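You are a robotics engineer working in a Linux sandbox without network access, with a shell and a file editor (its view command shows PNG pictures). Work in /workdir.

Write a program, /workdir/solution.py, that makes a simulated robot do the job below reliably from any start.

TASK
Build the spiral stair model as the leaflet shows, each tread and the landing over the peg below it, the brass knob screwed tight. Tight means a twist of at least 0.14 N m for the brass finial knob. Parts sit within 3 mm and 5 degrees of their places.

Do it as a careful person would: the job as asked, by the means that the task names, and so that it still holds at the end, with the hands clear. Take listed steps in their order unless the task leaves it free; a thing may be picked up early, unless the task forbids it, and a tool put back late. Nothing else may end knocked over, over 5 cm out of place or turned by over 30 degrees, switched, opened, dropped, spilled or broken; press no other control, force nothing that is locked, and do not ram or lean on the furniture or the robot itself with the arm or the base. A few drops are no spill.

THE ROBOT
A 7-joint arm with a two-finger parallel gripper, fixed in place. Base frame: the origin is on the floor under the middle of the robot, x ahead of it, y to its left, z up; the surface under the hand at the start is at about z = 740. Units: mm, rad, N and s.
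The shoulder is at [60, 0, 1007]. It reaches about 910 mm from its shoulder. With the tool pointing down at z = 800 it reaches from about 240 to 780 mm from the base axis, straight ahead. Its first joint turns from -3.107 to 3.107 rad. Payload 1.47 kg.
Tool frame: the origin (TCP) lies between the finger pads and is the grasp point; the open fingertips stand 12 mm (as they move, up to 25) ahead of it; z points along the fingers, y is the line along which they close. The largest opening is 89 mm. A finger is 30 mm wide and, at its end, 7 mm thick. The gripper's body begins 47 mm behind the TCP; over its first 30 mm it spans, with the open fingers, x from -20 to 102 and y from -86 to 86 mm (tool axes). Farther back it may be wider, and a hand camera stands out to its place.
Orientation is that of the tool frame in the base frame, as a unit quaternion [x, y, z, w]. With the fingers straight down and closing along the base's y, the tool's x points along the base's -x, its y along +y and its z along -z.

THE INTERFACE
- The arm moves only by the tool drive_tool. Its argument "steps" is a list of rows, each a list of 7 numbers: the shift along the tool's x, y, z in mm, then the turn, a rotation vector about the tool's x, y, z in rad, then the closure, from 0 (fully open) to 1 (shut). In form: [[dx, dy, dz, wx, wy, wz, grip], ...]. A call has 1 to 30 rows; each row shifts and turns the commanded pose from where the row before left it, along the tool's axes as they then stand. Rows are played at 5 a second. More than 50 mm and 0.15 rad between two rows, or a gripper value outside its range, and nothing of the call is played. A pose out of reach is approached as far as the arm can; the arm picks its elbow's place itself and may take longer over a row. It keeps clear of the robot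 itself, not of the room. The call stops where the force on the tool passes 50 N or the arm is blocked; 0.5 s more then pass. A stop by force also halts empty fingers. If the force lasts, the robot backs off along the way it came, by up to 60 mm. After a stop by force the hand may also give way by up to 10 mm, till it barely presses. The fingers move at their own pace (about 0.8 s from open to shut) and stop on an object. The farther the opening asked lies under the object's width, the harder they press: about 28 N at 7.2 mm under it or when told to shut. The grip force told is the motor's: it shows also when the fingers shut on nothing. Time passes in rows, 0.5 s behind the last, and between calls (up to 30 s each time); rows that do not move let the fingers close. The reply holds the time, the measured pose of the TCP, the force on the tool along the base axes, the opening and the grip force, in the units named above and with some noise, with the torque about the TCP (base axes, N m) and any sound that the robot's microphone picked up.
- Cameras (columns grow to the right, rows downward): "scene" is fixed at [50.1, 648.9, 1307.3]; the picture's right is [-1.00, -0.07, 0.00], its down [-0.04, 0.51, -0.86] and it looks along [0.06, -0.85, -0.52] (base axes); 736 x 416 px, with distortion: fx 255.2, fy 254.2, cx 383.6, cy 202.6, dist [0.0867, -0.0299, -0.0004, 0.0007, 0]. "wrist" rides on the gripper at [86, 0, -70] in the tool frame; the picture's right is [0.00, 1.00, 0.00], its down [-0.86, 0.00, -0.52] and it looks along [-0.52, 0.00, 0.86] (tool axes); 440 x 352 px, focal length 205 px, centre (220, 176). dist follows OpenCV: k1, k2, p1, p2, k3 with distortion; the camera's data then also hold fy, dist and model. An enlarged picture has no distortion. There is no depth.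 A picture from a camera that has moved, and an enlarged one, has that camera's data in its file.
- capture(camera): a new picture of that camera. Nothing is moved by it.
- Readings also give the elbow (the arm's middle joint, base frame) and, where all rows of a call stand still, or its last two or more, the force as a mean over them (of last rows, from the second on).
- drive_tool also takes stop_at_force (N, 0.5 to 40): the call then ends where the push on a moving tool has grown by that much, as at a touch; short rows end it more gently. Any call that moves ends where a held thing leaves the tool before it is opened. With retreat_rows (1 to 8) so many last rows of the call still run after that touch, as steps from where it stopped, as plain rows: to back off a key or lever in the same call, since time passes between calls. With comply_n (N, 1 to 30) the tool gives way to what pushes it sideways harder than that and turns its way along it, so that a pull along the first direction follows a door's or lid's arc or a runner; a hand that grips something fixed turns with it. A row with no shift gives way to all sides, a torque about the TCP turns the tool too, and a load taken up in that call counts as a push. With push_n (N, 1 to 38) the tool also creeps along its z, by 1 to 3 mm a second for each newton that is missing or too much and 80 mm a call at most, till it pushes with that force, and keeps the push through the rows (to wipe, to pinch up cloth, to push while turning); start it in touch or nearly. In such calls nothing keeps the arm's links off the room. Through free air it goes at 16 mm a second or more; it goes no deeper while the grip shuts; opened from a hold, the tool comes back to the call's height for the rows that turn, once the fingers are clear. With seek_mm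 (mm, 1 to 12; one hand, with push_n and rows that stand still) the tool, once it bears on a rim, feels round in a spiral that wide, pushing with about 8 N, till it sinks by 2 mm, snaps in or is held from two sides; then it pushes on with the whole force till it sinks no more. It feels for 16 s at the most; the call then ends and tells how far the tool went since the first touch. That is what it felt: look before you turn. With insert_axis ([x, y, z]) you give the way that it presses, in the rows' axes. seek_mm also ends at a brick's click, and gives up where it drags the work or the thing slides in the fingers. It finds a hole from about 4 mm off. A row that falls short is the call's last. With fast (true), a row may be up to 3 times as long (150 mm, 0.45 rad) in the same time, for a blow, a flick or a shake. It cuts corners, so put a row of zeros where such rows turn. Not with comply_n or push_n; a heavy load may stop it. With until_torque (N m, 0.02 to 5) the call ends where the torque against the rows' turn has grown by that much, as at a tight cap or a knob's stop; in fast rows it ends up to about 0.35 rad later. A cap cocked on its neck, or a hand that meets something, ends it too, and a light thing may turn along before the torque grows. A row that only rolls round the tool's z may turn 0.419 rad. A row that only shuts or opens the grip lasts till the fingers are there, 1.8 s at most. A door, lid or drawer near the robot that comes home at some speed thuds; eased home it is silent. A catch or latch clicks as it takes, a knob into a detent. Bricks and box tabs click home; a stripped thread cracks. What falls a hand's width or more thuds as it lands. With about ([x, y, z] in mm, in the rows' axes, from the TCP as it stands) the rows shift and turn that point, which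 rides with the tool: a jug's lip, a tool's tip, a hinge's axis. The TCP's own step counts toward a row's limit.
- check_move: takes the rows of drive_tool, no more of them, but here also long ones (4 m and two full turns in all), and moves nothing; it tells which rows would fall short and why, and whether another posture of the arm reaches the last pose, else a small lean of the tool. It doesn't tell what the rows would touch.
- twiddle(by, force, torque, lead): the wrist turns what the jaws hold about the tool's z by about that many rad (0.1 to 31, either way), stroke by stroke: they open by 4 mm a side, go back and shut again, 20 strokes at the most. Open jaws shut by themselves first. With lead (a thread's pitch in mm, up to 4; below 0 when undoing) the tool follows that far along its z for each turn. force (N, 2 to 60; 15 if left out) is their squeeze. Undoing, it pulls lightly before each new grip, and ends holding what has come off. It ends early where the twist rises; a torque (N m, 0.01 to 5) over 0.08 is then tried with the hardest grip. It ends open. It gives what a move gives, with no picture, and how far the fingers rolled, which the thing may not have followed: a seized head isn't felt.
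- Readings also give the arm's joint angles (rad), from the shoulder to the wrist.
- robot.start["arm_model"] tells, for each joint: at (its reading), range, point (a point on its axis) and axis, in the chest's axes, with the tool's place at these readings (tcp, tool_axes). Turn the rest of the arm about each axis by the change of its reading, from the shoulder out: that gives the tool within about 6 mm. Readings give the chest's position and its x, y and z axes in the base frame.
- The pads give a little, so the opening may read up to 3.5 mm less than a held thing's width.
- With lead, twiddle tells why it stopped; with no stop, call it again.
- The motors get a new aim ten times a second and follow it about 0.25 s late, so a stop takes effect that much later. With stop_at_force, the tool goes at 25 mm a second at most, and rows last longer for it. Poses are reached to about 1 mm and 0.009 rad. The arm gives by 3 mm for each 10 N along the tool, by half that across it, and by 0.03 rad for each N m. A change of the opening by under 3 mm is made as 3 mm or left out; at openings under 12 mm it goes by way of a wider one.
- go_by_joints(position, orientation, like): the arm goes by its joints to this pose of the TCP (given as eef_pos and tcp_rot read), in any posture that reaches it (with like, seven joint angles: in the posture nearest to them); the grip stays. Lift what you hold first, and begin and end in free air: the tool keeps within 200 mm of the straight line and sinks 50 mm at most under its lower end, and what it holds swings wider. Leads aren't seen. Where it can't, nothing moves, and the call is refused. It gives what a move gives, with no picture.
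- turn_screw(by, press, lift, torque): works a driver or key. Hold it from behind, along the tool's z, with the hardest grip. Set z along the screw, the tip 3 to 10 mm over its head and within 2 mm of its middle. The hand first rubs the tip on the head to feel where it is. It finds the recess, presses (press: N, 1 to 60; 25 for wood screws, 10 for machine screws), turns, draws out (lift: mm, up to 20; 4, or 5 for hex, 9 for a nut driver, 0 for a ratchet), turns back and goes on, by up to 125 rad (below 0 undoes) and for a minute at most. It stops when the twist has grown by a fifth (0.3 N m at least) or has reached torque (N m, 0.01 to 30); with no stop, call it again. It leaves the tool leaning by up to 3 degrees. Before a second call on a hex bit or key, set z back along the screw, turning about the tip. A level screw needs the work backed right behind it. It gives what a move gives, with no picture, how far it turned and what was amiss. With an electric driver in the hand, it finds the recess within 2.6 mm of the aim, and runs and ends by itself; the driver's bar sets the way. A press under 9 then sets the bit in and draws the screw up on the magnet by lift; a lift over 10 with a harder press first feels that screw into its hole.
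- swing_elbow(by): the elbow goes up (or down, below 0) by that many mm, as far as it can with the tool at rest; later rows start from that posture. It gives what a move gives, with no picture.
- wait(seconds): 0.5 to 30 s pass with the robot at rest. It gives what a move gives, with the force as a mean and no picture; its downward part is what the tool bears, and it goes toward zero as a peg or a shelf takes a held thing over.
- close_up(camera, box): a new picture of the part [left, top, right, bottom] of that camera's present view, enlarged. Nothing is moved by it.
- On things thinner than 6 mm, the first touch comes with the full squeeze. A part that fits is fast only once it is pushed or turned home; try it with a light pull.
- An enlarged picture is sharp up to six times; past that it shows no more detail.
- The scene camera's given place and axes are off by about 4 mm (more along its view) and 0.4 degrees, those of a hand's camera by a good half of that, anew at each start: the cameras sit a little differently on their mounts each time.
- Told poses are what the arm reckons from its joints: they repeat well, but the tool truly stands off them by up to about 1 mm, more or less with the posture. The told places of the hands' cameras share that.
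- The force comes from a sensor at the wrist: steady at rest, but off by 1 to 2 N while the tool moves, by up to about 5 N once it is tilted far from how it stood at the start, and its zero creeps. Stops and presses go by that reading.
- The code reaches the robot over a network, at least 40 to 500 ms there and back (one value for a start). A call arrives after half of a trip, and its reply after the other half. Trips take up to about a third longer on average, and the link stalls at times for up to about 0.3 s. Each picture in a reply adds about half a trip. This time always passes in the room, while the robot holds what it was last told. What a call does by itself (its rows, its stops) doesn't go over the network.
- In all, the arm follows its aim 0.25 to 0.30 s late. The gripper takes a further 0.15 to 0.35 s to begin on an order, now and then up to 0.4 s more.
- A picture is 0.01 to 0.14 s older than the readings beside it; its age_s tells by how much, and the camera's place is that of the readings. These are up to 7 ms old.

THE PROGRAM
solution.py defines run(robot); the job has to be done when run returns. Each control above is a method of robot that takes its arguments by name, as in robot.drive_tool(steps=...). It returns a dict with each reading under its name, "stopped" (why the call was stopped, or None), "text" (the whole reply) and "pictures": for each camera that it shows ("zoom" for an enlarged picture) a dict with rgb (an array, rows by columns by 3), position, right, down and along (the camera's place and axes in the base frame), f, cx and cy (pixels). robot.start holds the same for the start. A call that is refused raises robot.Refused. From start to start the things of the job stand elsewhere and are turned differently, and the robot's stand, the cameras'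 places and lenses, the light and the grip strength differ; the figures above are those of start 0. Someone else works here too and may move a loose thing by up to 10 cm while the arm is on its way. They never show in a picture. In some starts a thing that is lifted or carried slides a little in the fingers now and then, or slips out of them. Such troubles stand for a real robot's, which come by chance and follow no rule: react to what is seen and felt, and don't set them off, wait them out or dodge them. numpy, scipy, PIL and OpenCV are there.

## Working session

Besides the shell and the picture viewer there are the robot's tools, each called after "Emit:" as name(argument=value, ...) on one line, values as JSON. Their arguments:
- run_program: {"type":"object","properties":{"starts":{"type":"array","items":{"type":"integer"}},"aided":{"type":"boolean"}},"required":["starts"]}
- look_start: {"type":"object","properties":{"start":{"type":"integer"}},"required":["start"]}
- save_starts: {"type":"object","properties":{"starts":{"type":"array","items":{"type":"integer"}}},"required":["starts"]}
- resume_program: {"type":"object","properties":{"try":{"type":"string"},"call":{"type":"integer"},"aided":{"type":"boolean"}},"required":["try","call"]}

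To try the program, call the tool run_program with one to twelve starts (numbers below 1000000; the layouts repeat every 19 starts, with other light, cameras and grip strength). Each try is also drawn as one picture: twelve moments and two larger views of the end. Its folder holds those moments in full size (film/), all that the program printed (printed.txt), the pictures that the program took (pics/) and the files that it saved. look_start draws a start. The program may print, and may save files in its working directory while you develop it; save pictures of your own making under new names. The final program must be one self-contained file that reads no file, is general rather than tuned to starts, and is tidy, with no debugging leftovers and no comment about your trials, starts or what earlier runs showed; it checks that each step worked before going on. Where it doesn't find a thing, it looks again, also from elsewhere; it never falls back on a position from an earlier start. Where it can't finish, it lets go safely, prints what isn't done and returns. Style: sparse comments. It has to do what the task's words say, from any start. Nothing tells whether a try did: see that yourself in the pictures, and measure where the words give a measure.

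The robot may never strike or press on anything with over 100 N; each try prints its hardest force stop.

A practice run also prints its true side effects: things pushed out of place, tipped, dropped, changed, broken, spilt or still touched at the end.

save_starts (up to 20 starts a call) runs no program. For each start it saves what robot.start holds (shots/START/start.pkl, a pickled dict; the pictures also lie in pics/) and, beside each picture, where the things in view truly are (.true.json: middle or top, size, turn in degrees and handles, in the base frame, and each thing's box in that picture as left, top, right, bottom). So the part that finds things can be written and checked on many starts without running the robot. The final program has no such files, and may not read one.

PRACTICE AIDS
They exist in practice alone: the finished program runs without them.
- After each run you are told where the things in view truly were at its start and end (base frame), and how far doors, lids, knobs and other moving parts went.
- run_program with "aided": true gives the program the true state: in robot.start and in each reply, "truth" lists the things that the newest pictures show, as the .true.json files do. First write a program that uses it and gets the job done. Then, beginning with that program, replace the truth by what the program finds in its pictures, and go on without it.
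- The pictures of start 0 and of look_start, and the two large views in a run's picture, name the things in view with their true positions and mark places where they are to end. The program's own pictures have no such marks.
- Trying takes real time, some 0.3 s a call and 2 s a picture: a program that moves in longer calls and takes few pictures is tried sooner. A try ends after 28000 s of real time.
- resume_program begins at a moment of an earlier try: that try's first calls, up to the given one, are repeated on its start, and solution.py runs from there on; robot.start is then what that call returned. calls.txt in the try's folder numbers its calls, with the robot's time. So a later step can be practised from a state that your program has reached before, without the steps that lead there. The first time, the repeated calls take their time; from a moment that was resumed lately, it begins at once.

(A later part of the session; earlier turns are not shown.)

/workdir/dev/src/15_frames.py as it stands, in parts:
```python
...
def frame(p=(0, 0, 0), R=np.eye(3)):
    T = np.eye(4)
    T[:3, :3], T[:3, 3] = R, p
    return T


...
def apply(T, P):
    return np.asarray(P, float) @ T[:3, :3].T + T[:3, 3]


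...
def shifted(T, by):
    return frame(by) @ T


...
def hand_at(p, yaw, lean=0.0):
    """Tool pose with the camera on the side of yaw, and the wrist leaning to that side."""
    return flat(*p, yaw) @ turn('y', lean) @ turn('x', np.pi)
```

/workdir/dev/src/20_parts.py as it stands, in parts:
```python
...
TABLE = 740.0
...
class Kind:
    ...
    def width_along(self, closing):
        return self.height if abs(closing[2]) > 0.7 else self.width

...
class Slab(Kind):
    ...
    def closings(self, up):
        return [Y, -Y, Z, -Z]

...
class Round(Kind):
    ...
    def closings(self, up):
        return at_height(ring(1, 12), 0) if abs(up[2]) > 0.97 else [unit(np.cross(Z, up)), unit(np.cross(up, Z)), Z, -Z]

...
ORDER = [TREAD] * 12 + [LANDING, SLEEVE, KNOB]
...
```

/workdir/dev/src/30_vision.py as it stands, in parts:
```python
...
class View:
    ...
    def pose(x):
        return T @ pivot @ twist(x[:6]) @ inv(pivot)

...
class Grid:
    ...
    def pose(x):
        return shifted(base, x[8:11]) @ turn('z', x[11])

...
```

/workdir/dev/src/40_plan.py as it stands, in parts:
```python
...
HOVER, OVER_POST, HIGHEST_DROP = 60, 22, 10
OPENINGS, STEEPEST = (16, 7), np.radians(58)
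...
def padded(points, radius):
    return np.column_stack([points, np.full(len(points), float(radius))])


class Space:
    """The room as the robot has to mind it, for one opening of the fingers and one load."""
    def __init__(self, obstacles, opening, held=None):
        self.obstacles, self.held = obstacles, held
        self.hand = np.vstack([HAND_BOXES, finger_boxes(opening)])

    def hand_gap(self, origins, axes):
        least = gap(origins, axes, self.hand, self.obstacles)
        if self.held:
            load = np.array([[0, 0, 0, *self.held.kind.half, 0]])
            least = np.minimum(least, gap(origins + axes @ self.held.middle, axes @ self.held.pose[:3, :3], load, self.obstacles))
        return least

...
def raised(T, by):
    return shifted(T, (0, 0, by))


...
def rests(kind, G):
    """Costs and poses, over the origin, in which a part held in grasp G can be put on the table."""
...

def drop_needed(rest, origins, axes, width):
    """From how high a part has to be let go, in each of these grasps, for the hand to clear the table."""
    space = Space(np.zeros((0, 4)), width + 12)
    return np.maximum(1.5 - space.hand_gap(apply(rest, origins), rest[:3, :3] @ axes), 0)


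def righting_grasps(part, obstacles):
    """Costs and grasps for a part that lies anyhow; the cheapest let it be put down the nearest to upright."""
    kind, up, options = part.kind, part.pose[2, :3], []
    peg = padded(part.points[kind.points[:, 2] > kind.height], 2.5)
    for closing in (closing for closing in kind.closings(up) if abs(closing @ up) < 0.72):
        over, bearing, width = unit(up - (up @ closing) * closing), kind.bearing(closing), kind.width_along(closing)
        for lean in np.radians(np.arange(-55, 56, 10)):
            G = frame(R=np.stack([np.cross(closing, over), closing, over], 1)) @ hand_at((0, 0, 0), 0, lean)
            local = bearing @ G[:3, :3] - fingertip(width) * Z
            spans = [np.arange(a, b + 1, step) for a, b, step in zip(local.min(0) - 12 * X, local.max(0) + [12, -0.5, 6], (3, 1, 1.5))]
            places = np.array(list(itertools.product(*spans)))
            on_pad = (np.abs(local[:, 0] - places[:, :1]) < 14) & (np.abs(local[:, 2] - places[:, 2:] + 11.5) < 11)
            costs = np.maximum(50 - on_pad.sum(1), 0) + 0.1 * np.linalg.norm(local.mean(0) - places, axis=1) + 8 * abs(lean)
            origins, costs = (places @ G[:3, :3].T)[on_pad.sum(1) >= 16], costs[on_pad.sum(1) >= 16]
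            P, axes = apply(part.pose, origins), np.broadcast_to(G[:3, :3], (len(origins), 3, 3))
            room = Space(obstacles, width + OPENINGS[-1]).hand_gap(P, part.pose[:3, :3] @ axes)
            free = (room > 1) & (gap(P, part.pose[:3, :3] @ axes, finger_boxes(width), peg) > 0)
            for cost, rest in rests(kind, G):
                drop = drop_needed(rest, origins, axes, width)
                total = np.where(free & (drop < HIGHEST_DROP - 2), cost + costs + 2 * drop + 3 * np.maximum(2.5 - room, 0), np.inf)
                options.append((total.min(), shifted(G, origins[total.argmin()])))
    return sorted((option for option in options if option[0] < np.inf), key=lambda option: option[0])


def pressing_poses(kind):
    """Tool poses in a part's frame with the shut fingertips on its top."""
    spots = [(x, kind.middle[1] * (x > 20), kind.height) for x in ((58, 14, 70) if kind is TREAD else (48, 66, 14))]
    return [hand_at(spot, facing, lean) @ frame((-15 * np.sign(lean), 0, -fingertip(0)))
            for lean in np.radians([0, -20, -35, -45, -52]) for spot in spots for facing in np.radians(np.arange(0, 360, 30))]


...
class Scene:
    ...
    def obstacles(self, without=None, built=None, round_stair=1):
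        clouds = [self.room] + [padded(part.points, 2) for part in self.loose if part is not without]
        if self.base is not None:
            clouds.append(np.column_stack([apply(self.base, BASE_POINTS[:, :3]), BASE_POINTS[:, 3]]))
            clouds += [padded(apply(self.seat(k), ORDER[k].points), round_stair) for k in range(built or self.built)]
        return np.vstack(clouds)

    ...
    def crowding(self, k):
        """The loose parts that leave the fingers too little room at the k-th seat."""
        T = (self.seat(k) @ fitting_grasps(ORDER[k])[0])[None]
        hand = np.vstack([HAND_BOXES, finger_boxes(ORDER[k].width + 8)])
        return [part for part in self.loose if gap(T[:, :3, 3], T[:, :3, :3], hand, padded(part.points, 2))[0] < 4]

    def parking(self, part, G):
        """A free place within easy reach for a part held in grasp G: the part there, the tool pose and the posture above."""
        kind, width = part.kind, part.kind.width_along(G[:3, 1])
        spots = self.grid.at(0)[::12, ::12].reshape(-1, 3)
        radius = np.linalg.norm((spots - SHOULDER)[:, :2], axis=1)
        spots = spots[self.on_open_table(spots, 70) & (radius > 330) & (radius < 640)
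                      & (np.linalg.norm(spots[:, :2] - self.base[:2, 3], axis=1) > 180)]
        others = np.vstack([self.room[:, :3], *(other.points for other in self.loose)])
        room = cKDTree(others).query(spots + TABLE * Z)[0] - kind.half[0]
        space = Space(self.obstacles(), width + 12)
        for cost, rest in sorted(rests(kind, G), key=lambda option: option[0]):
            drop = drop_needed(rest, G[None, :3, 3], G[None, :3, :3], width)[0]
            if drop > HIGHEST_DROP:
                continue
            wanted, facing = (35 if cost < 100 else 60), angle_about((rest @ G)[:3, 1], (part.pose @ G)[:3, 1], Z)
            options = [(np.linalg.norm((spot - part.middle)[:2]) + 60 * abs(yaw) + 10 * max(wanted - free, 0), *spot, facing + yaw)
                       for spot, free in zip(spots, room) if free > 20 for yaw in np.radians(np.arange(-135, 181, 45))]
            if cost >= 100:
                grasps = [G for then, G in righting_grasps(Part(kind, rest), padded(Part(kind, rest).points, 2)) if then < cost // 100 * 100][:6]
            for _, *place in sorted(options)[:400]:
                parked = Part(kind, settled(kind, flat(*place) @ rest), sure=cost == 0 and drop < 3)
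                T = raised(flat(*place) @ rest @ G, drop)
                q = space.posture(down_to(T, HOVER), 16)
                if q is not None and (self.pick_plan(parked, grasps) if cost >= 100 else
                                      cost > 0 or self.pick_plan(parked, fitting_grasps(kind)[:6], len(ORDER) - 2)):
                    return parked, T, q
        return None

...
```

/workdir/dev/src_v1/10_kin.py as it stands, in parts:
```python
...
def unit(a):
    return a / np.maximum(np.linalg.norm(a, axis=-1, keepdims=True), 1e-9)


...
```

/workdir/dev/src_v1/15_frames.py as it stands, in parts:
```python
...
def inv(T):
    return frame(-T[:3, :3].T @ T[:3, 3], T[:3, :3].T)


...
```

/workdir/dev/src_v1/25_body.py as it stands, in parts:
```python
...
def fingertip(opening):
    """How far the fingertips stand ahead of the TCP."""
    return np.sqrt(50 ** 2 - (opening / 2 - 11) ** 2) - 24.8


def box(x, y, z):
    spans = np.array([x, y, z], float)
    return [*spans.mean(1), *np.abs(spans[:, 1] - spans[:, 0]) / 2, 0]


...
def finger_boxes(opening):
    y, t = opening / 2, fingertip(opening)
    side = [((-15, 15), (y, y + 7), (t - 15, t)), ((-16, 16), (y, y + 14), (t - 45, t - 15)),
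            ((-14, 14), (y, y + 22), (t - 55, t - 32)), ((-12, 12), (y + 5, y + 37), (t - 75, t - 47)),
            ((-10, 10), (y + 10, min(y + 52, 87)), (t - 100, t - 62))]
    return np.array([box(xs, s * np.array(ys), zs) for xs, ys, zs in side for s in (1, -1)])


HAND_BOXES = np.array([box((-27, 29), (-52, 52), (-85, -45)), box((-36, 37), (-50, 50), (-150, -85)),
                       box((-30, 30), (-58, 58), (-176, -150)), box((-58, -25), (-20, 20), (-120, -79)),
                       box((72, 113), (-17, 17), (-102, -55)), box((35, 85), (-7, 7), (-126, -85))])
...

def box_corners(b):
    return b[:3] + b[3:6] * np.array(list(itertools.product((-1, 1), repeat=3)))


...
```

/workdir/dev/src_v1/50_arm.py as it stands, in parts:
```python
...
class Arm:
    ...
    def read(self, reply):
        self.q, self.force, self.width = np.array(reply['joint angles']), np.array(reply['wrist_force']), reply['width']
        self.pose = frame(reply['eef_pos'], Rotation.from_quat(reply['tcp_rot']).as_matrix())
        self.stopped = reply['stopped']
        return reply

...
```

```bash
cd /workdir; cat dev/t_right.py; cat dev/t_drop.py; cat dev/lib.py; cat dev/log.py; cat dev/exp8.py; cat /tmp/p.py
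```

```text
import sys;sys.path.insert(0,'/workdir/dev')
from t_drop import *
from multiprocessing import Pool
D=[e for e in drops() if e['pics']]; PO=pickle.load(open('/workdir/dev/anyposes.pkl','rb'))
def lean(T): return np.degrees(np.arctan2(-T[2,0],-T[2,2]))
def one(i):
    e=D[i]; d=e['run']; kind=KINDS[e['kind']]
    S=Scene(np.array(d['start']['scene']['position'])); S.base=d['base']; S.set_open_table(d['margin']>0)
    S.loose=[Part(KINDS[n],T) for (n,T),f in zip(e['loose'],e['fell']) if not f]
    S.loose=[p for p in S.loose if np.linalg.norm(p.middle[:2]-e['truth']['centre'][:2])>12]
    part=Part(kind,settled(kind,PO[i])); line=f"{e['name'][9:]} {e['kind']} r{np.linalg.norm(part.middle[:2]-[60,0]):.0f} t{np.degrees(tilt_of(part.pose)):.0f}"
    if part.upright: return None
    for n in range(4):
        if part.upright: break
        S.loose.append(part); t=time.process_time(); plan=S.righting_plan(part); t1=time.process_time()
        if plan is None: return line+f' NO PLAN {t1-t:.1f}s'
        G=plan[0]; S.loose.remove(part); r=S.parking(part,G)
        if r is None: return line+' NO PARK'
        line+=f' | w{plan[1]} lean {lean(part.pose@G):.0f}>{lean(r[1]):.0f} t{np.degrees(tilt_of(r[0].pose)):.0f} drop {apply(r[1]@inv(G),kind.vertices)[:,2].min()-TABLE:.0f} ({t1-t:.1f}+{time.process_time()-t1:.1f}s)'
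        part=r[0]
        if tilt_of(part.pose)<0.8: break
    return line
if __name__=='__main__':
    with Pool(2) as P:
        for l in P.imap(one,range(len(D))):
            if l: print(l)
import sys;sys.path.insert(0,'/workdir/dev')
from lib import *
from mont import mont
def drops(pat='031_*'):
    out=[]
    for f in sorted(glob.glob(f'/workdir/runs/{pat}/out.pkl')):
        d=pickle.load(open(f,'rb'))
        for i,e in enumerate(d.get('drops',[])):
            e.update(name=f"{f.split('/')[-2]}.{i}",run=d); out.append(e)
    return out
if __name__=='__main__':
    D=drops(); print(D[0]['truth']); ims=[]
    for e in D:
        if e['kind'] in sys.argv[1:]:
            for p in e['pics'][:3]:
                im=np.ascontiguousarray(p['rgb']).copy(); cv2.putText(im,f"{e['name']} z{e['truth']['centre'][2]}",(4,20),0,0.7,(255,255,0),2); ims.append(im)
    mont(ims,6,'/workdir/pics/m.png',0.55)
import sys,pickle,json,time,glob;sys.path.insert(0,'/workdir/dev')
for f in sorted(glob.glob('/workdir/dev/src/*.py')): exec(compile(open(f).read(),f,'exec'))
np.set_printoptions(precision=2, suppress=True, linewidth=170)
KINDS=dict(tread=TREAD,landing=LANDING,sleeve=SLEEVE,knob=KNOB)
def true_part(t):
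    k=[v for n,v in KINDS.items() if n in t['name']][0]
    return Part(k, flat(*t['centre'][:2],740,np.radians(t['yaw']))@frame(-k.middle*[1,1,0]))
def true_parts(i):
    out=[]
    for c in ('scene','wrist'):
        for t in json.load(open(f'/workdir/shots/{i}/pics/000_{c}.true.json'))['things']:
            if not any(n in t['name'] for n in KINDS): continue
            p=true_part(t)
            if all(np.linalg.norm(p.middle-o.middle)>5 for o in out): out.append(p)
    return out
def saved(i):
    return pickle.load(open(sorted(glob.glob(f'/workdir/runs/01[123]_start{i}/out.pkl'))[-1],'rb'))
def saved_views(o):
    out=[]
    for pic,w in o['pics']:
        v=View(pic,np.append(o['mount'],[0,0])[:8],o['tint'])
        for b in (*finger_boxes(w), HAND_BOXES[0] - [0, 0, 3, 0, 0, 2, 0]): v.hide(apply(v.tool, box_corners(b + [0, 0, 0, 1, 1, 1, 0])))
        out.append(v)
    return out
def saved_scene(i):
    o=saved(i); S=Scene(np.array(o['camera'])); S.base=o['base']; S.set_open_table(o['margin']>0); S.loose=true_parts(i); return S
def scene_at(r,call):
    d=pickle.load(open(f'/workdir/runs/{r}/out.pkl','rb')); s=min(d['states'],key=lambda s:abs(s['call']-call))
    S=Scene(np.array(d['start']['scene']['position'])); vars(S).update(s['scene']); S.set_open_table(d['margin']>0)
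    S.loose=[Part(KINDS[n],T) for n,T in s['loose']]; return S,s,d


import pickle, functools, copy, glob, os
np.set_printoptions(precision=2, suppress=True, linewidth=170)
def _fmt(v):
    if isinstance(v, Part): return f'{v.kind.name}{v.middle[:2].round()}/{np.degrees(yaw_of(v.pose)):.0f}'
    if isinstance(v, tuple): return '(' + ','.join(map(_fmt, v)) + ')'
    if isinstance(v, list): return f'[{len(v)}]'
    if isinstance(v, Fit): return ''
    if isinstance(v, np.ndarray) and v.shape == (4, 4): return f'T{v[:3,3].round(1)}'
    if isinstance(v, (float, np.floating)): return f'{v:.2f}'
    return str(v)[:60]
_depth = [0]; _now = [0, 0]; _out = dict(log=[], states=[], truth=[], seen=[]); _notes = []
def _trace(cls, name):
    f = getattr(cls, name)
    @functools.wraps(f)
    def g(self, *a, **k):
        print('  ' * _depth[0] + f'> {name} {" ".join(map(_fmt, a))} @{_now[1]} {_now[0]:.0f}s')
        _depth[0] += 1
        try:
            r = f(self, *a, **k)
        except Exception as e:
            print('  ' * _depth[0] + f'! {name}: {e!r}'); raise
        finally:
            _depth[0] -= 1
        if r is not None and r is not True: print('  ' * _depth[0] + f'< {name} {_fmt(r)}')
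        return r
    setattr(cls, name, g)
def _spy(robot):
    for name in ('capture', 'close_up', 'drive_tool', 'go_by_joints', 'wait', 'twiddle', 'check_move', 'swing_elbow'):
        def w(f, name):
            def g(**k):
                r = f(**k); _now[1] += 1; _now[0] = r.get('time_s', _now[0])
                if (r.get('stopped') and 'as much as was asked' not in r['stopped']) or name == 'twiddle':
                    print('  ' * _depth[0] + f'# {name} @{_now[1]}: {(r["stopped"] or "")[:90]} F={r.get("wrist_force")} w={r.get("width")} z={r["eef_pos"][2]}', r.get('fingers rolled', ''))
                for key in r:
                    if 'sound' in key or 'hear' in key: print('  ' * _depth[0] + f'# SOUND @{_now[1]} {r[key]}')
                return r
            return g
        setattr(robot, name, w(getattr(robot, name), name))
_last = [None]
_vi = View.__init__
def _vinit(self, pic, mount, tint):
    _last[0] = {k: v for k, v in pic.items() if k != 'truth'}; _vi(self, pic, mount, tint)
View.__init__ = _vinit
_mh = Builder.measure_hold
def _measure_hold(self, *args):
    a = self.arm.held
    try:
        return _mh(self, *args)
    finally:
        b = self.arm.held; D = inv(a.pose) @ b.pose
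        _out['log'].append(dict(k=self.scene.built, kind=a.kind.name, before=a.pose, after=b.pose, pic=_last[0], width=self.arm.width))
        if np.linalg.norm(D[:3, 3]) > 1.5: print('  ' * _depth[0] + f'hold change {D[:3,3]} rot {np.degrees(rotvec(D))} w={self.arm.width}')
Builder.measure_hold = _measure_hold
_in = Builder.inspect
def _inspect(self, k):
    r = _in(self, k); _out['seen'].append(dict(k=k, pic=_last[0], width=self.arm.width)); return r
Builder.inspect = _inspect
def _truth(b):
    if 'truth' not in b.robot.start or b.scene.base is None: return None
    t = b.robot.capture(camera='scene')['truth']
    t = t['things'] if isinstance(t, dict) else t
    _out['truth'].append((b.scene.built, t)); return t
def _errors(b, t):
    rows = []
    for k, kind in enumerate(ORDER):
        c = apply(b.scene.seat(k) @ turn('z', SET_BACK[k]), kind.middle + [0, 0, 3.5 * (kind is TREAD)])
        near = [x for x in t if kind.name in x['name'] and abs(x['centre'][2] - c[2]) < 7 and np.linalg.norm(x['centre'][:2] - c[:2]) < 70]
        if near:
            x = near[0]; rows.append((k, np.linalg.norm(x['centre'] - c), 0 if kind.round else np.degrees(wrap(np.radians(x['yaw']) - yaw_of(b.scene.seat(k)) - SET_BACK[k]))))
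    return rows
_st = Builder.step
def _step(self, *a):
    _truth(self)
    arm = {k: v for k, v in vars(self.arm).items() if k in ('aim', 'zero', 'opening')}
    pk = lambda p: p and (p.kind.name, p.pose)
    _out['states'].append(copy.deepcopy(dict(call=_now[1], time=_now[0], arm=arm, held=pk(self.arm.held), loose=[pk(p) for p in self.scene.loose], pic=self.robot.start['pictures']['wrist']['f'],
        scene={k: v for k, v in vars(self.scene).items() if k in ('base', 'built')}, own={k: (v and vars(v)) if k == 'fit' else v for k, v in vars(self).items() if k not in ('robot', 'arm', 'scene')})))
    print(f'step @{_now[1]} built {self.scene.built} loose {len(self.scene.loose)}')
    try:
        return _st(self, *a)
    except Exception as e:
        _notes.append(f'k{self.scene.built}@{_now[1]} {e}'[:70]); raise
Builder.step = _step
for _n in ('survey', 'calibrate', 'pick', 'park', 'drag', 'fit_on', 'withdraw', 'tighten', 'finish', 'regrip', 'review', 'search', 'upright', 'topple'):
    if hasattr(Builder, _n): _trace(Builder, _n)
_bi = Builder.__init__; _b = [None]
def _init(self, robot):
    path = globals().get('RESUME')
    if path:
        d = pickle.load(open(f'/workdir/runs/{path}/out.pkl', 'rb'))
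        robot.start['pictures'] = d['start']
    _bi(self, robot); _b[0] = self; _out['start'] = {k: {a: b for a, b in v.items() if a != 'truth'} for k, v in robot.start['pictures'].items()}
    if path:
        s = min(d['states'], key=lambda s: abs(s['time'] - robot.start['time_s'])); _now[:] = s['time'], s['call']
        up = lambda p: p and Part({k.name: k for k in ORDER}[p[0]], p[1])
        vars(self).update(s['own']); vars(self.scene).update(s['scene']); vars(self.arm).update(s['arm'])
        if self.fit: f = Fit(0); vars(f).update(self.fit); self.fit = f
        self.scene.loose, self.arm.held = [up(p) for p in s['loose']], up(s['held'])
        self.scene.set_open_table(d['margin'] > 0)
        print('resumed at', s['call'], s['time'], robot.start['time_s'])
Builder.__init__ = _init
_run = run
def run(robot):
    _spy(robot)
    import builtins
    out = open('trace.txt', 'w', buffering=1); shown = builtins.print
    globals()['print'] = lambda *a, **k: shown(*a, file=out)
    try:
        _run(robot)
    finally:
        b = _b[0]; t = _truth(b)
        _out.update(base=b.scene.base, mount=b.mount, tint=b.tint, margin=b.scene.margin)
        pickle.dump(_out, open('out.pkl', 'wb'))
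        shown('built', b.scene.built, '; '.join(_notes)[:600])
        if t:
            rows = _errors(b, t)
            shown(len(rows), 'yaw', ' '.join(f'{r[2]:.1f}' for r in rows[:13]), 'maxpos', round(max([0] + [r[1] for r in rows]), 1))

def _things(b):
    out = {}
    for c in ('scene', 'wrist'):
        t = b.robot.capture(camera=c)['truth']
        for x in (t['things'] if isinstance(t, dict) else t): out[tuple(np.round(x['centre']))] = x
    return list(out.values())
def _run(robot):
    b = Builder(robot); arm, scene = b.arm, b.scene
    b.search(0)
    rng = np.random.default_rng(int(abs(scene.loose[0].middle[0]) * 1000))
    data = _out['drops'] = []
    for kind in (KNOB, SLEEVE, LANDING, TREAD, TREAD, TREAD, TREAD, TREAD):
        try:
            part = next((p for p in sorted(scene.loose, key=scene.from_post) if p.kind is kind and not hasattr(p, 'fell') and scene.pick_plan(p, fitting_grasps(kind) if kind is TREAD else moving_grasps(kind))), None)
            if part is None: continue
            b.pick(part, fitting_grasps(kind) if kind is TREAD else moving_grasps(kind))
            known = [p.middle for p in scene.loose]
            for _ in range(30):
                a = rng.uniform(0, 6.28); r = rng.uniform(40, 130)
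                T = hand_at(scene.base[:3, 3] + [r * np.cos(a), r * np.sin(a), rng.uniform(150, 300)], rng.uniform(0, 6.28), rng.uniform(-0.3, 0.2)) @ turn('x', rng.uniform(-0.15, 0.15))
                if b.space().hand_gap(T[None, :3, 3], T[None, :3, :3])[0] > 20 and b.go_to(T): break
            arm.held = None; arm.grip(OPEN); arm.read(robot.wait(seconds=3))
            new = [x for x in _things(b) if kind.name in x['name'] and min(np.linalg.norm(k[:2] - x['centre'][:2]) for k in known) > 6]
            if not new:
                _notes.append(f'{kind.name} lost'); continue
            x = min(new, key=lambda x: np.linalg.norm(x['centre'] - T[:3, 3])); print(x)
            place = np.array([*(np.array(x['centre'][:2]) + rng.normal(0, 10, 2)), TABLE + 15]); pics = []
            for q in scene.viewpoints(place):
                b.go(q); r = 45 if kind.round else 80
                b.look(place + np.vstack([at_height(ring(r, 12), z) for z in (-15, 25)])); pics.append(_last[0])
            data.append(dict(kind=kind.name, truth=x, place=place, pics=pics, loose=[(p.kind.name, p.pose) for p in scene.loose], built=scene.built, fell=[hasattr(p, 'fell') for p in scene.loose]))
            p = Part(kind, flat(*x['centre'][:2], x['centre'][2] - 8, np.radians(x['yaw'])) @ frame(-kind.middle * [1, 1, 0])); p.fell = True; scene.loose.append(p)
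            _notes.append(f'{kind.name} z{x["centre"][2]:.0f} r{scene.from_post(p):.0f} d{np.linalg.norm((x["centre"] - T[:3, 3])[:2]):.0f}')
        except Trouble as e:
            _notes.append(str(e))
            if arm.held: b.park()
import sys;sys.path.insert(0,'/workdir/dev')
from t_right import *
import cProfile,pstats,signal
def h(*a): raise KeyboardInterrupt
signal.signal(signal.SIGALRM,h)
for n in sys.argv[1:]:
    pr=cProfile.Profile(); signal.alarm(40)
    try: print(pr.runcall(one,[e['name'][9:] for e in D].index(n)))
    except KeyboardInterrupt: pass
    import io; o=io.StringIO(); pstats.Stats(pr,stream=o).sort_stats('cumtime').print_stats(9); print('\n'.join(l[:130] for l in o.getvalue().splitlines()[6:16]))
```

```bash
cd /workdir; python - <<'E'
p='dev/src/40_plan.py'; s=open(p).read()
a=s.index('def righting_grasps'); b=s.index('def pressing_poses')
s=s[:a]+'''def within(boxes, points, xs, y, zs):
    """How many of the padded points lie in the boxes, with the tool on a grid of places; all in the tool's axes."""
    off, size = points[:, None, :3] - boxes[:, :3], boxes[:, 3:6] + points[:, None, 3:]
    near = np.abs(off[..., 1] - y) < size[..., 1]
    across, along = (np.abs(off[near][:, i, None] - at) < size[near][:, i, None] for i, at in ((0, xs), (2, zs)))
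    return (across.T.astype(np.float32) @ along).ravel()


def righting_grasps(part, obstacles):
    """Costs and grasps for a part that lies anyhow; the cheapest let it be put down the nearest to upright."""
    kind, up, options = part.kind, part.pose[2, :3], []
    around, peg = apply(inv(part.pose), obstacles[:, :3]), kind.points[kind.points[:, 2] > kind.height]
    for closing, lean in itertools.product(kind.closings(up), np.radians(np.arange(-55, 56, 10))):
        if abs(closing @ up) > 0.72:
            continue
        over, width = unit(up - (up @ closing) * closing), kind.width_along(closing)
        G = frame(R=np.stack([np.cross(closing, over), closing, over], 1)) @ hand_at((0, 0, 0), 0, lean)
        R, tip = G[:3, :3], fingertip(width)
        bearing = kind.bearing(closing) @ R
        low, high = bearing.min(0) - tip * Z, bearing.max(0) - tip * Z
        grid = np.arange(low[0] - 12, high[0] + 13, 2), low[1], np.arange(low[2], high[2] + 7)
        places = np.array(list(itertools.product(*map(np.atleast_1d, grid))))
        contact = within(np.array([box((-14, 14), (-1, 1), (tip - 22.5, tip - 0.5))]), padded(bearing, 0), *grid)
        hand = Space(obstacles, width + OPENINGS[-1]).hand
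        blocked = within(hand, padded(around @ R, obstacles[:, 3] + 1), *grid) + within(finger_boxes(width), padded(peg @ R, 2.5), *grid)
        places, contact = (values[(contact >= 16) & (blocked == 0)] for values in (places, contact))
        costs = np.maximum(50 - contact, 0) + 0.1 * np.linalg.norm((low + high) / 2 - places, axis=1) + 8 * abs(lean)
        origins, room = places @ R.T, over_table(part.pose @ G, places, width + OPENINGS[-1])
        for cost, rest in rests(kind, G):
            drop = np.maximum(1.5 - over_table(rest @ G, places, width + 12), 0)
            total = np.where((room > 1) & (drop < HIGHEST_DROP - 2), cost + costs + 2 * drop + 3 * np.maximum(2.5 - room, 0), np.inf)
            if np.isfinite(total).any():
                options.append((total.min(), shifted(G, origins[total.argmin()])))
    return sorted(options, key=lambda option: option[0])


'''+s[b:]
a=s.index('def drop_needed'); b=s.index('def within')
s=s[:a]+'''def over_table(T, shifts, opening):
    """How far the hand is above the table when it is shifted from pose T along its own axes."""
    return Space(np.zeros((0, 4)), opening).hand_gap(raised(T, 10)[None, :3, 3] , T[None, :3, :3])[0] - 10 + shifts @ T[2, :3]


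'''+s[b:]
s=s.replace("np.full(len(points), float(radius))","np.broadcast_to(radius, len(points))")
s=s.replace('''    return Space(np.zeros((0, 4)), opening).hand_gap(raised(T, 10)[None, :3, 3] , T[None, :3, :3])[0] - 10 + shifts @ T[2, :3]
''','''    boxes = hand_boxes(opening)
    return (apply(T, boxes[:, :3])[:, 2] - boxes[:, 3:6] @ np.abs(T[2, :3])).min() - TABLE + shifts @ T[2, :3]
''')
s=s.replace("hand = Space(obstacles, width + OPENINGS[-1]).hand\n        blocked = within(hand, padded(around @ R, obstacles[:, 3] + 1), *grid) + within(finger_boxes(width), padded(peg @ R, 2.5), *grid)",
"blocked = (within(hand_boxes(width + OPENINGS[-1]), padded(around @ R, obstacles[:, 3] + 1), *grid)\n                   + within(finger_boxes(width), padded(peg @ R, 2.5), *grid))")
s=s.replace('''        self.obstacles, self.held = obstacles, held
        self.hand = np.vstack([HAND_BOXES, finger_boxes(opening)])
''','''        self.obstacles, self.hand, self.held = obstacles, hand_boxes(opening), held
''')
s=s.replace('''        hand = np.vstack([HAND_BOXES, finger_boxes(ORDER[k].width + 8)])
''','''        hand = hand_boxes(ORDER[k].width + 8)
''')
s=s.replace("drop = drop_needed(rest, G[None, :3, 3], G[None, :3, :3], width)[0]","drop = max(1.5 - over_table(rest @ G, np.zeros(3), width + 12), 0)")
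open(p,'w').write(s)
p='dev/src/25_body.py'; s=open(p).read()
s=s.replace('''def box_corners''','''def hand_boxes(opening):
    return np.vstack([HAND_BOXES, finger_boxes(opening)])


def box_corners''')
open(p,'w').write(s)
E
timeout 500 python dev/t_right.py
```

```text
0.0 knob r853 t84 | w37.0 lean -45>-26 t90 drop 0 (0.8+0.5s) | w42 lean 15>-55 t20 drop 0 (0.9+0.1s)
0.4 tread r667 t90 | w31.0 lean -5>-5 t90 drop 0 (0.9+1.7s) | w31.0 lean -35>55 t90 drop 0 (1.7+2.8s) | w44 lean 25>-55 t10 drop 0 (2.7+0.1s)
0.6 tread r729 t90 | w31.0 lean -35>55 t90 drop 0 (1.0+2.4s) | w44 lean 35>-55 t0 drop 1 (2.5+0.1s)
1.0 knob r434 t180 | w42 lean -55>35 t90 drop 3 (1.7+0.3s) | w42 lean 25>-55 t0 drop 1 (0.8+0.1s)
1.1 sleeve r673 t90 | w36 lean -5>-5 t90 drop 0 (1.1+0.3s) | w36 lean 15>-55 t20 drop 0 (0.7+0.1s)
1.2 landing r408 t20 | w70 lean 5>18 t0 drop 0 (0.6+0.3s)
1.3 tread r450 t161 | w44 lean 35>-55 t90 drop 0 (0.7+1.0s) | w44 lean 35>-55 t0 drop 1 (1.6+0.1s)
1.4 tread r704 t160 | w44 lean -15>-15 t180 drop -0 (0.5+1.0s) | w44 lean -55>35 t90 drop 0 (0.7+2.7s) | w44 lean -55>35 t0 drop 1 (4.1+0.1s)
1.6 tread r465 t101 | w31.0 lean 45>-57 t90 drop 0 (1.1+2.8s) | w44 lean 35>-55 t0 drop 1 (3.3+0.3s)
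2.0 knob r749 t86 | w42 lean 15>-51 t20 drop 0 (0.6+0.3s)
2.1 sleeve r614 t90 | w36 lean 15>-55 t20 drop 0 (0.8+0.1s)
2.3 tread r894 t161 NO PLAN 0.6s
2.4 tread r704 t90 | w31.0 lean 15>15 t90 drop -0 (1.2+1.5s) | w31.0 lean -35>55 t90 drop 0 (0.8+1.2s) | w44 lean 35>-55 t0 drop 1 (1.4+0.1s)
2.6 tread r694 t90 | w31.0 lean -5>-5 t90 drop 0 (0.9+1.4s) | w31.0 lean 35>-55 t90 drop 0 (0.5+0.8s) | w44 lean 35>-55 t0 drop 1 (1.0+0.2s)
3.0 knob r681 t109 | w37.0 lean 25>-49 t90 drop -0 (0.7+0.2s) | w42 lean 15>-55 t20 drop 0 (2.2+0.1s)
3.1 sleeve r434 t90 | w36 lean 25>-55 t0 drop -0 (0.7+0.1s)
3.2 landing r524 t1 | w70 lean -25>-25 t0 drop -0 (1.6+0.1s)
3.3 tread r424 t161 | w44 lean -35>55 t90 drop 0 (1.7+2.6s) | w44 lean 25>-55 t10 drop 0 (4.8+0.0s)
3.5 tread r491 t167 | w44 lean -25>55 t90 drop -0 (1.7+2.7s) | w44 lean 35>-55 t0 drop 1 (3.6+0.1s)
4.0 knob r680 t179 | w42 lean 5>6 t180 drop 0 (1.8+0.4s) | w42 lean -55>35 t90 drop 2 (1.3+0.3s) | w42 lean 25>-55 t0 drop 1 (0.5+0.1s)
4.3 tread r456 t161 | w44 lean 35>-55 t90 drop -0 (1.4+0.9s) | w44 lean 35>-55 t0 drop 1 (1.5+0.1s)
4.5 tread r657 t102 | w31.0 lean 35>-55 t90 drop 0 (0.9+1.4s) | w44 lean 35>-55 t0 drop 1 (2.2+0.1s)
5.0 knob r533 t179 | w42 lean 35>-56 t90 drop 0 (1.8+0.3s) | w42 lean 25>-55 t0 drop 1 (1.2+0.1s)
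5.1 sleeve r477 t90 | w36 lean 15>-55 t20 drop 0 (0.2+0.0s)
5.2 landing r446 t180 | w70 lean -55>35 t90 drop 0 (1.1+2.1s) | w70 lean 35>-55 t0 drop 0 (1.3+0.1s)
5.3 tread r700 t89 | w31.0 lean 35>-55 t90 drop 0 (1.6+1.6s) | w44 lean 35>-55 t0 drop 1 (1.3+0.1s)
5.4 tread r429 t161 | w44 lean -35>55 t90 drop 0 (0.4+1.2s) | w44 lean 25>-55 t10 drop 0 (1.5+0.1s)
5.5 tread r426 t161 | w44 lean -35>55 t90 drop -0 (0.4+0.8s) | w44 lean 35>-55 t0 drop 1 (1.5+0.1s)
```

```bash
cd /workdir; grep -n "def parking" -A22 dev/src_v1/40_plan.py; cat dev/t_any.py; cat dev/ctx.sh; grep -n "step @1[34]" -A12 runs/030_start32/trace.txt | head -90
```

```text
280:    def parking(self, part, G):
281-        """Free places within easy reach for a part held in grasp G, the nearest first."""
282-        spots = self.grid.at(TABLE)[::12, ::12].reshape(-1, 3)
283-        radius = np.linalg.norm((spots - SHOULDER)[:, :2], axis=1)
284-        spots = spots[self.on_open_table(spots, 70) & (radius > 330) & (radius < 640)
285-                      & (np.linalg.norm(spots[:, :2] - self.base[:2, 3], axis=1) > 180)]
286-        others = np.vstack([self.room[:, :3], *(other.points for other in self.loose if other is not part)])
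287-        room = cKDTree(others).query(spots)[0] - part.kind.half[0]
288-        options = [(np.linalg.norm(spot - part.middle) + 60 * abs(yaw) + 10 * max(35 - free, 0), *spot, yaw)
289-                   for spot, free in zip(spots, room) if free > 20 for yaw in np.radians(np.arange(-135, 181, 45))]
290-        space = Space(self.obstacles(without=part), part.kind.width + 12)
291-        for _, x, y, z, yaw in sorted(options)[:400]:
292-            parked = Part(part.kind, flat(x, y, z, yaw_of(part.pose) + yaw) @ frame(-part.kind.middle * [1, 1, 0]))
293-            q = space.posture(down_to(parked.pose @ G, HOVER), 16)
294-            if q is not None and self.pick_plan(parked, fitting_grasps(part.kind)[:6], len(ORDER) - 2):
295-                yield parked, q
296-
297-    def drags(self, part):
298-        """Shifts over the table that bring a part nearer or give the fingers room, the best first."""
299-        obstacles = self.obstacles(without=part)
300-        tree = cKDTree(obstacles[obstacles[:, 2] < TABLE + 30, :2])
301-        rim = apply(part.pose, polygon_edges(part.kind.outline, 0, spacing=4)[:, :3])
302-
import sys;sys.path.insert(0,'/workdir/dev')
from t_drop import *
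from multiprocessing import Pool
D=drops()
def hull(p): return p.middle+1.1*(p.points-p.middle)
def one(i):
    e=D[i]; d=e['run']; kind=KINDS[e['kind']]
    S=Scene(np.array(d['start']['scene']['position'])); S.base=d['base']; S.set_open_table(d['margin']>0)
    S.loose=[Part(KINDS[n],T) for n,T in e['loose']]
    S.loose=[p for p in S.loose if np.linalg.norm(p.middle[:2]-e['truth']['centre'][:2])>12]
    views=[]
    for pic in e['pics']:
        v=View(pic,d['mount'],d['tint'])
        for b in (*finger_boxes(89), HAND_BOXES[0] - [0, 0, 3, 0, 0, 2, 0]): v.hide(apply(v.tool, box_corners(b + [0, 0, 0, 1, 1, 1, 0])))
        v.hide(apply(S.base, np.vstack([at_height(ring(6, 8), z) for z in (0, POST_HEIGHT + 3)])))
        if kind is SLEEVE: v.hide(apply(S.base, np.vstack([at_height(ring(BASE_RADIUS, 24), z) for z in (0, -BASE_HEIGHT)])))
        for p in S.loose:
            if p.kind is kind: v.hide(hull(p))
        views.append(v)
    t=time.process_time(); T=find_anyhow(views,kind,e['place'],S.obstacles()); t=time.process_time()-t
    line=f"{e['name'][9:]} {e['kind']:7s} {t:.1f}s n{len(DEBUG)} true tilt {e['truth'].get('tilt',0):3d} "
    ims=[]
    if DEBUG:
        T=DEBUG[0][2]
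        other=[f for f in DEBUG if np.abs(f[2]-T)[:3,[2] if kind.round else [0,2]].max()>0.3]
        line+=f"est {np.degrees(tilt_of(T)):5.1f} err {apply(T,kind.middle+[0,0,3.5*(kind is TREAD)])-e['truth']['centre']} low {apply(T,kind.points)[:,2].min()-TABLE:.1f} q {DEBUG[0][1]:.2f} m {DEBUG[0][0]:.0f} | "+' '.join(f'{f[0]:.0f}/{np.degrees(tilt_of(f[2])):.0f}' for f in other[:2])
        for v,pic in zip(views,e['pics']):
            im=np.ascontiguousarray(pic['rgb']).copy(); im[v.free==0]//=2
            for E,_ in kind.edges(v,T):
                for u in v.project(apply(T,E[:,:3])): cv2.circle(im,tuple(int(x) for x in u.round()),1,(0,255,0),-1)
            cv2.putText(im,e['name'],(4,20),0,0.7,(255,255,0),2); ims.append(im)
    return line,ims,(T if DEBUG else None)
if __name__=='__main__':
    idx=[i for i,e in enumerate(D) if e['pics'] and (len(sys.argv)<2 or e['name'][9:] in sys.argv[1:])]
    with Pool(2) as P: R=P.map(one,idx)
    for l,_,_ in R: print(l)
    if len(sys.argv)>1: mont([im for _,ims,_ in R for im in ims],4,'/workdir/pics/m.png',0.8)
    else: pickle.dump([r[2] for r in R],open('/workdir/dev/anyposes.pkl','wb'))
# usage: ctx.sh run pattern before after
grep -B${3:-6} -A${4:-6} -e "$2" runs/$1/trace.txt | grep -v -e walls -e ' back ' | cut -c1-150
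32:step @130 built 1 loose 14
33-> pick tread[ 492. -120.]/176 [4] @130 218s
34-> fit_on 1 @138 237s
35-  # go_by_joints @141: the held thing left the tool; the commanded pose is now the measured one F=[1.0, 1.5, -0.2] w=0.0 z=1076.1 
36-  # SOUND @141 thud
37-  ! fit_on: Trouble('the tread slipped out of the fingers')
38-Setback: the tread slipped out of the fingers.
39:step @142 built 1 loose 13
40-> search 1 @142 243s
41-  > survey 1 @143 243s
42-  > survey 2 @151 254s
43-  > survey 3 @159 266s
44-> pick tread[473.   6.]/-76 [4] @167 279s
45-> fit_on 1 @174 298s
46-    probe [-0.56 -0.19  0.  ] True -5.35 at [-0.44  0.09  0.  ] F [0.26 0.15 0.4 ]
47-    walls [-0.14 -1.59]
48-    walls [ 0.82 -0.9 ]
49-    shoulder True -15.03 [0.21 0.16 0.  ] [ 0.26  0.15 -0.2 ]
50-    load 133 [ 0.27 -0.07 -0.1 ]
51-    load 62 [ 0.36 -0.02  0.1 ]
```

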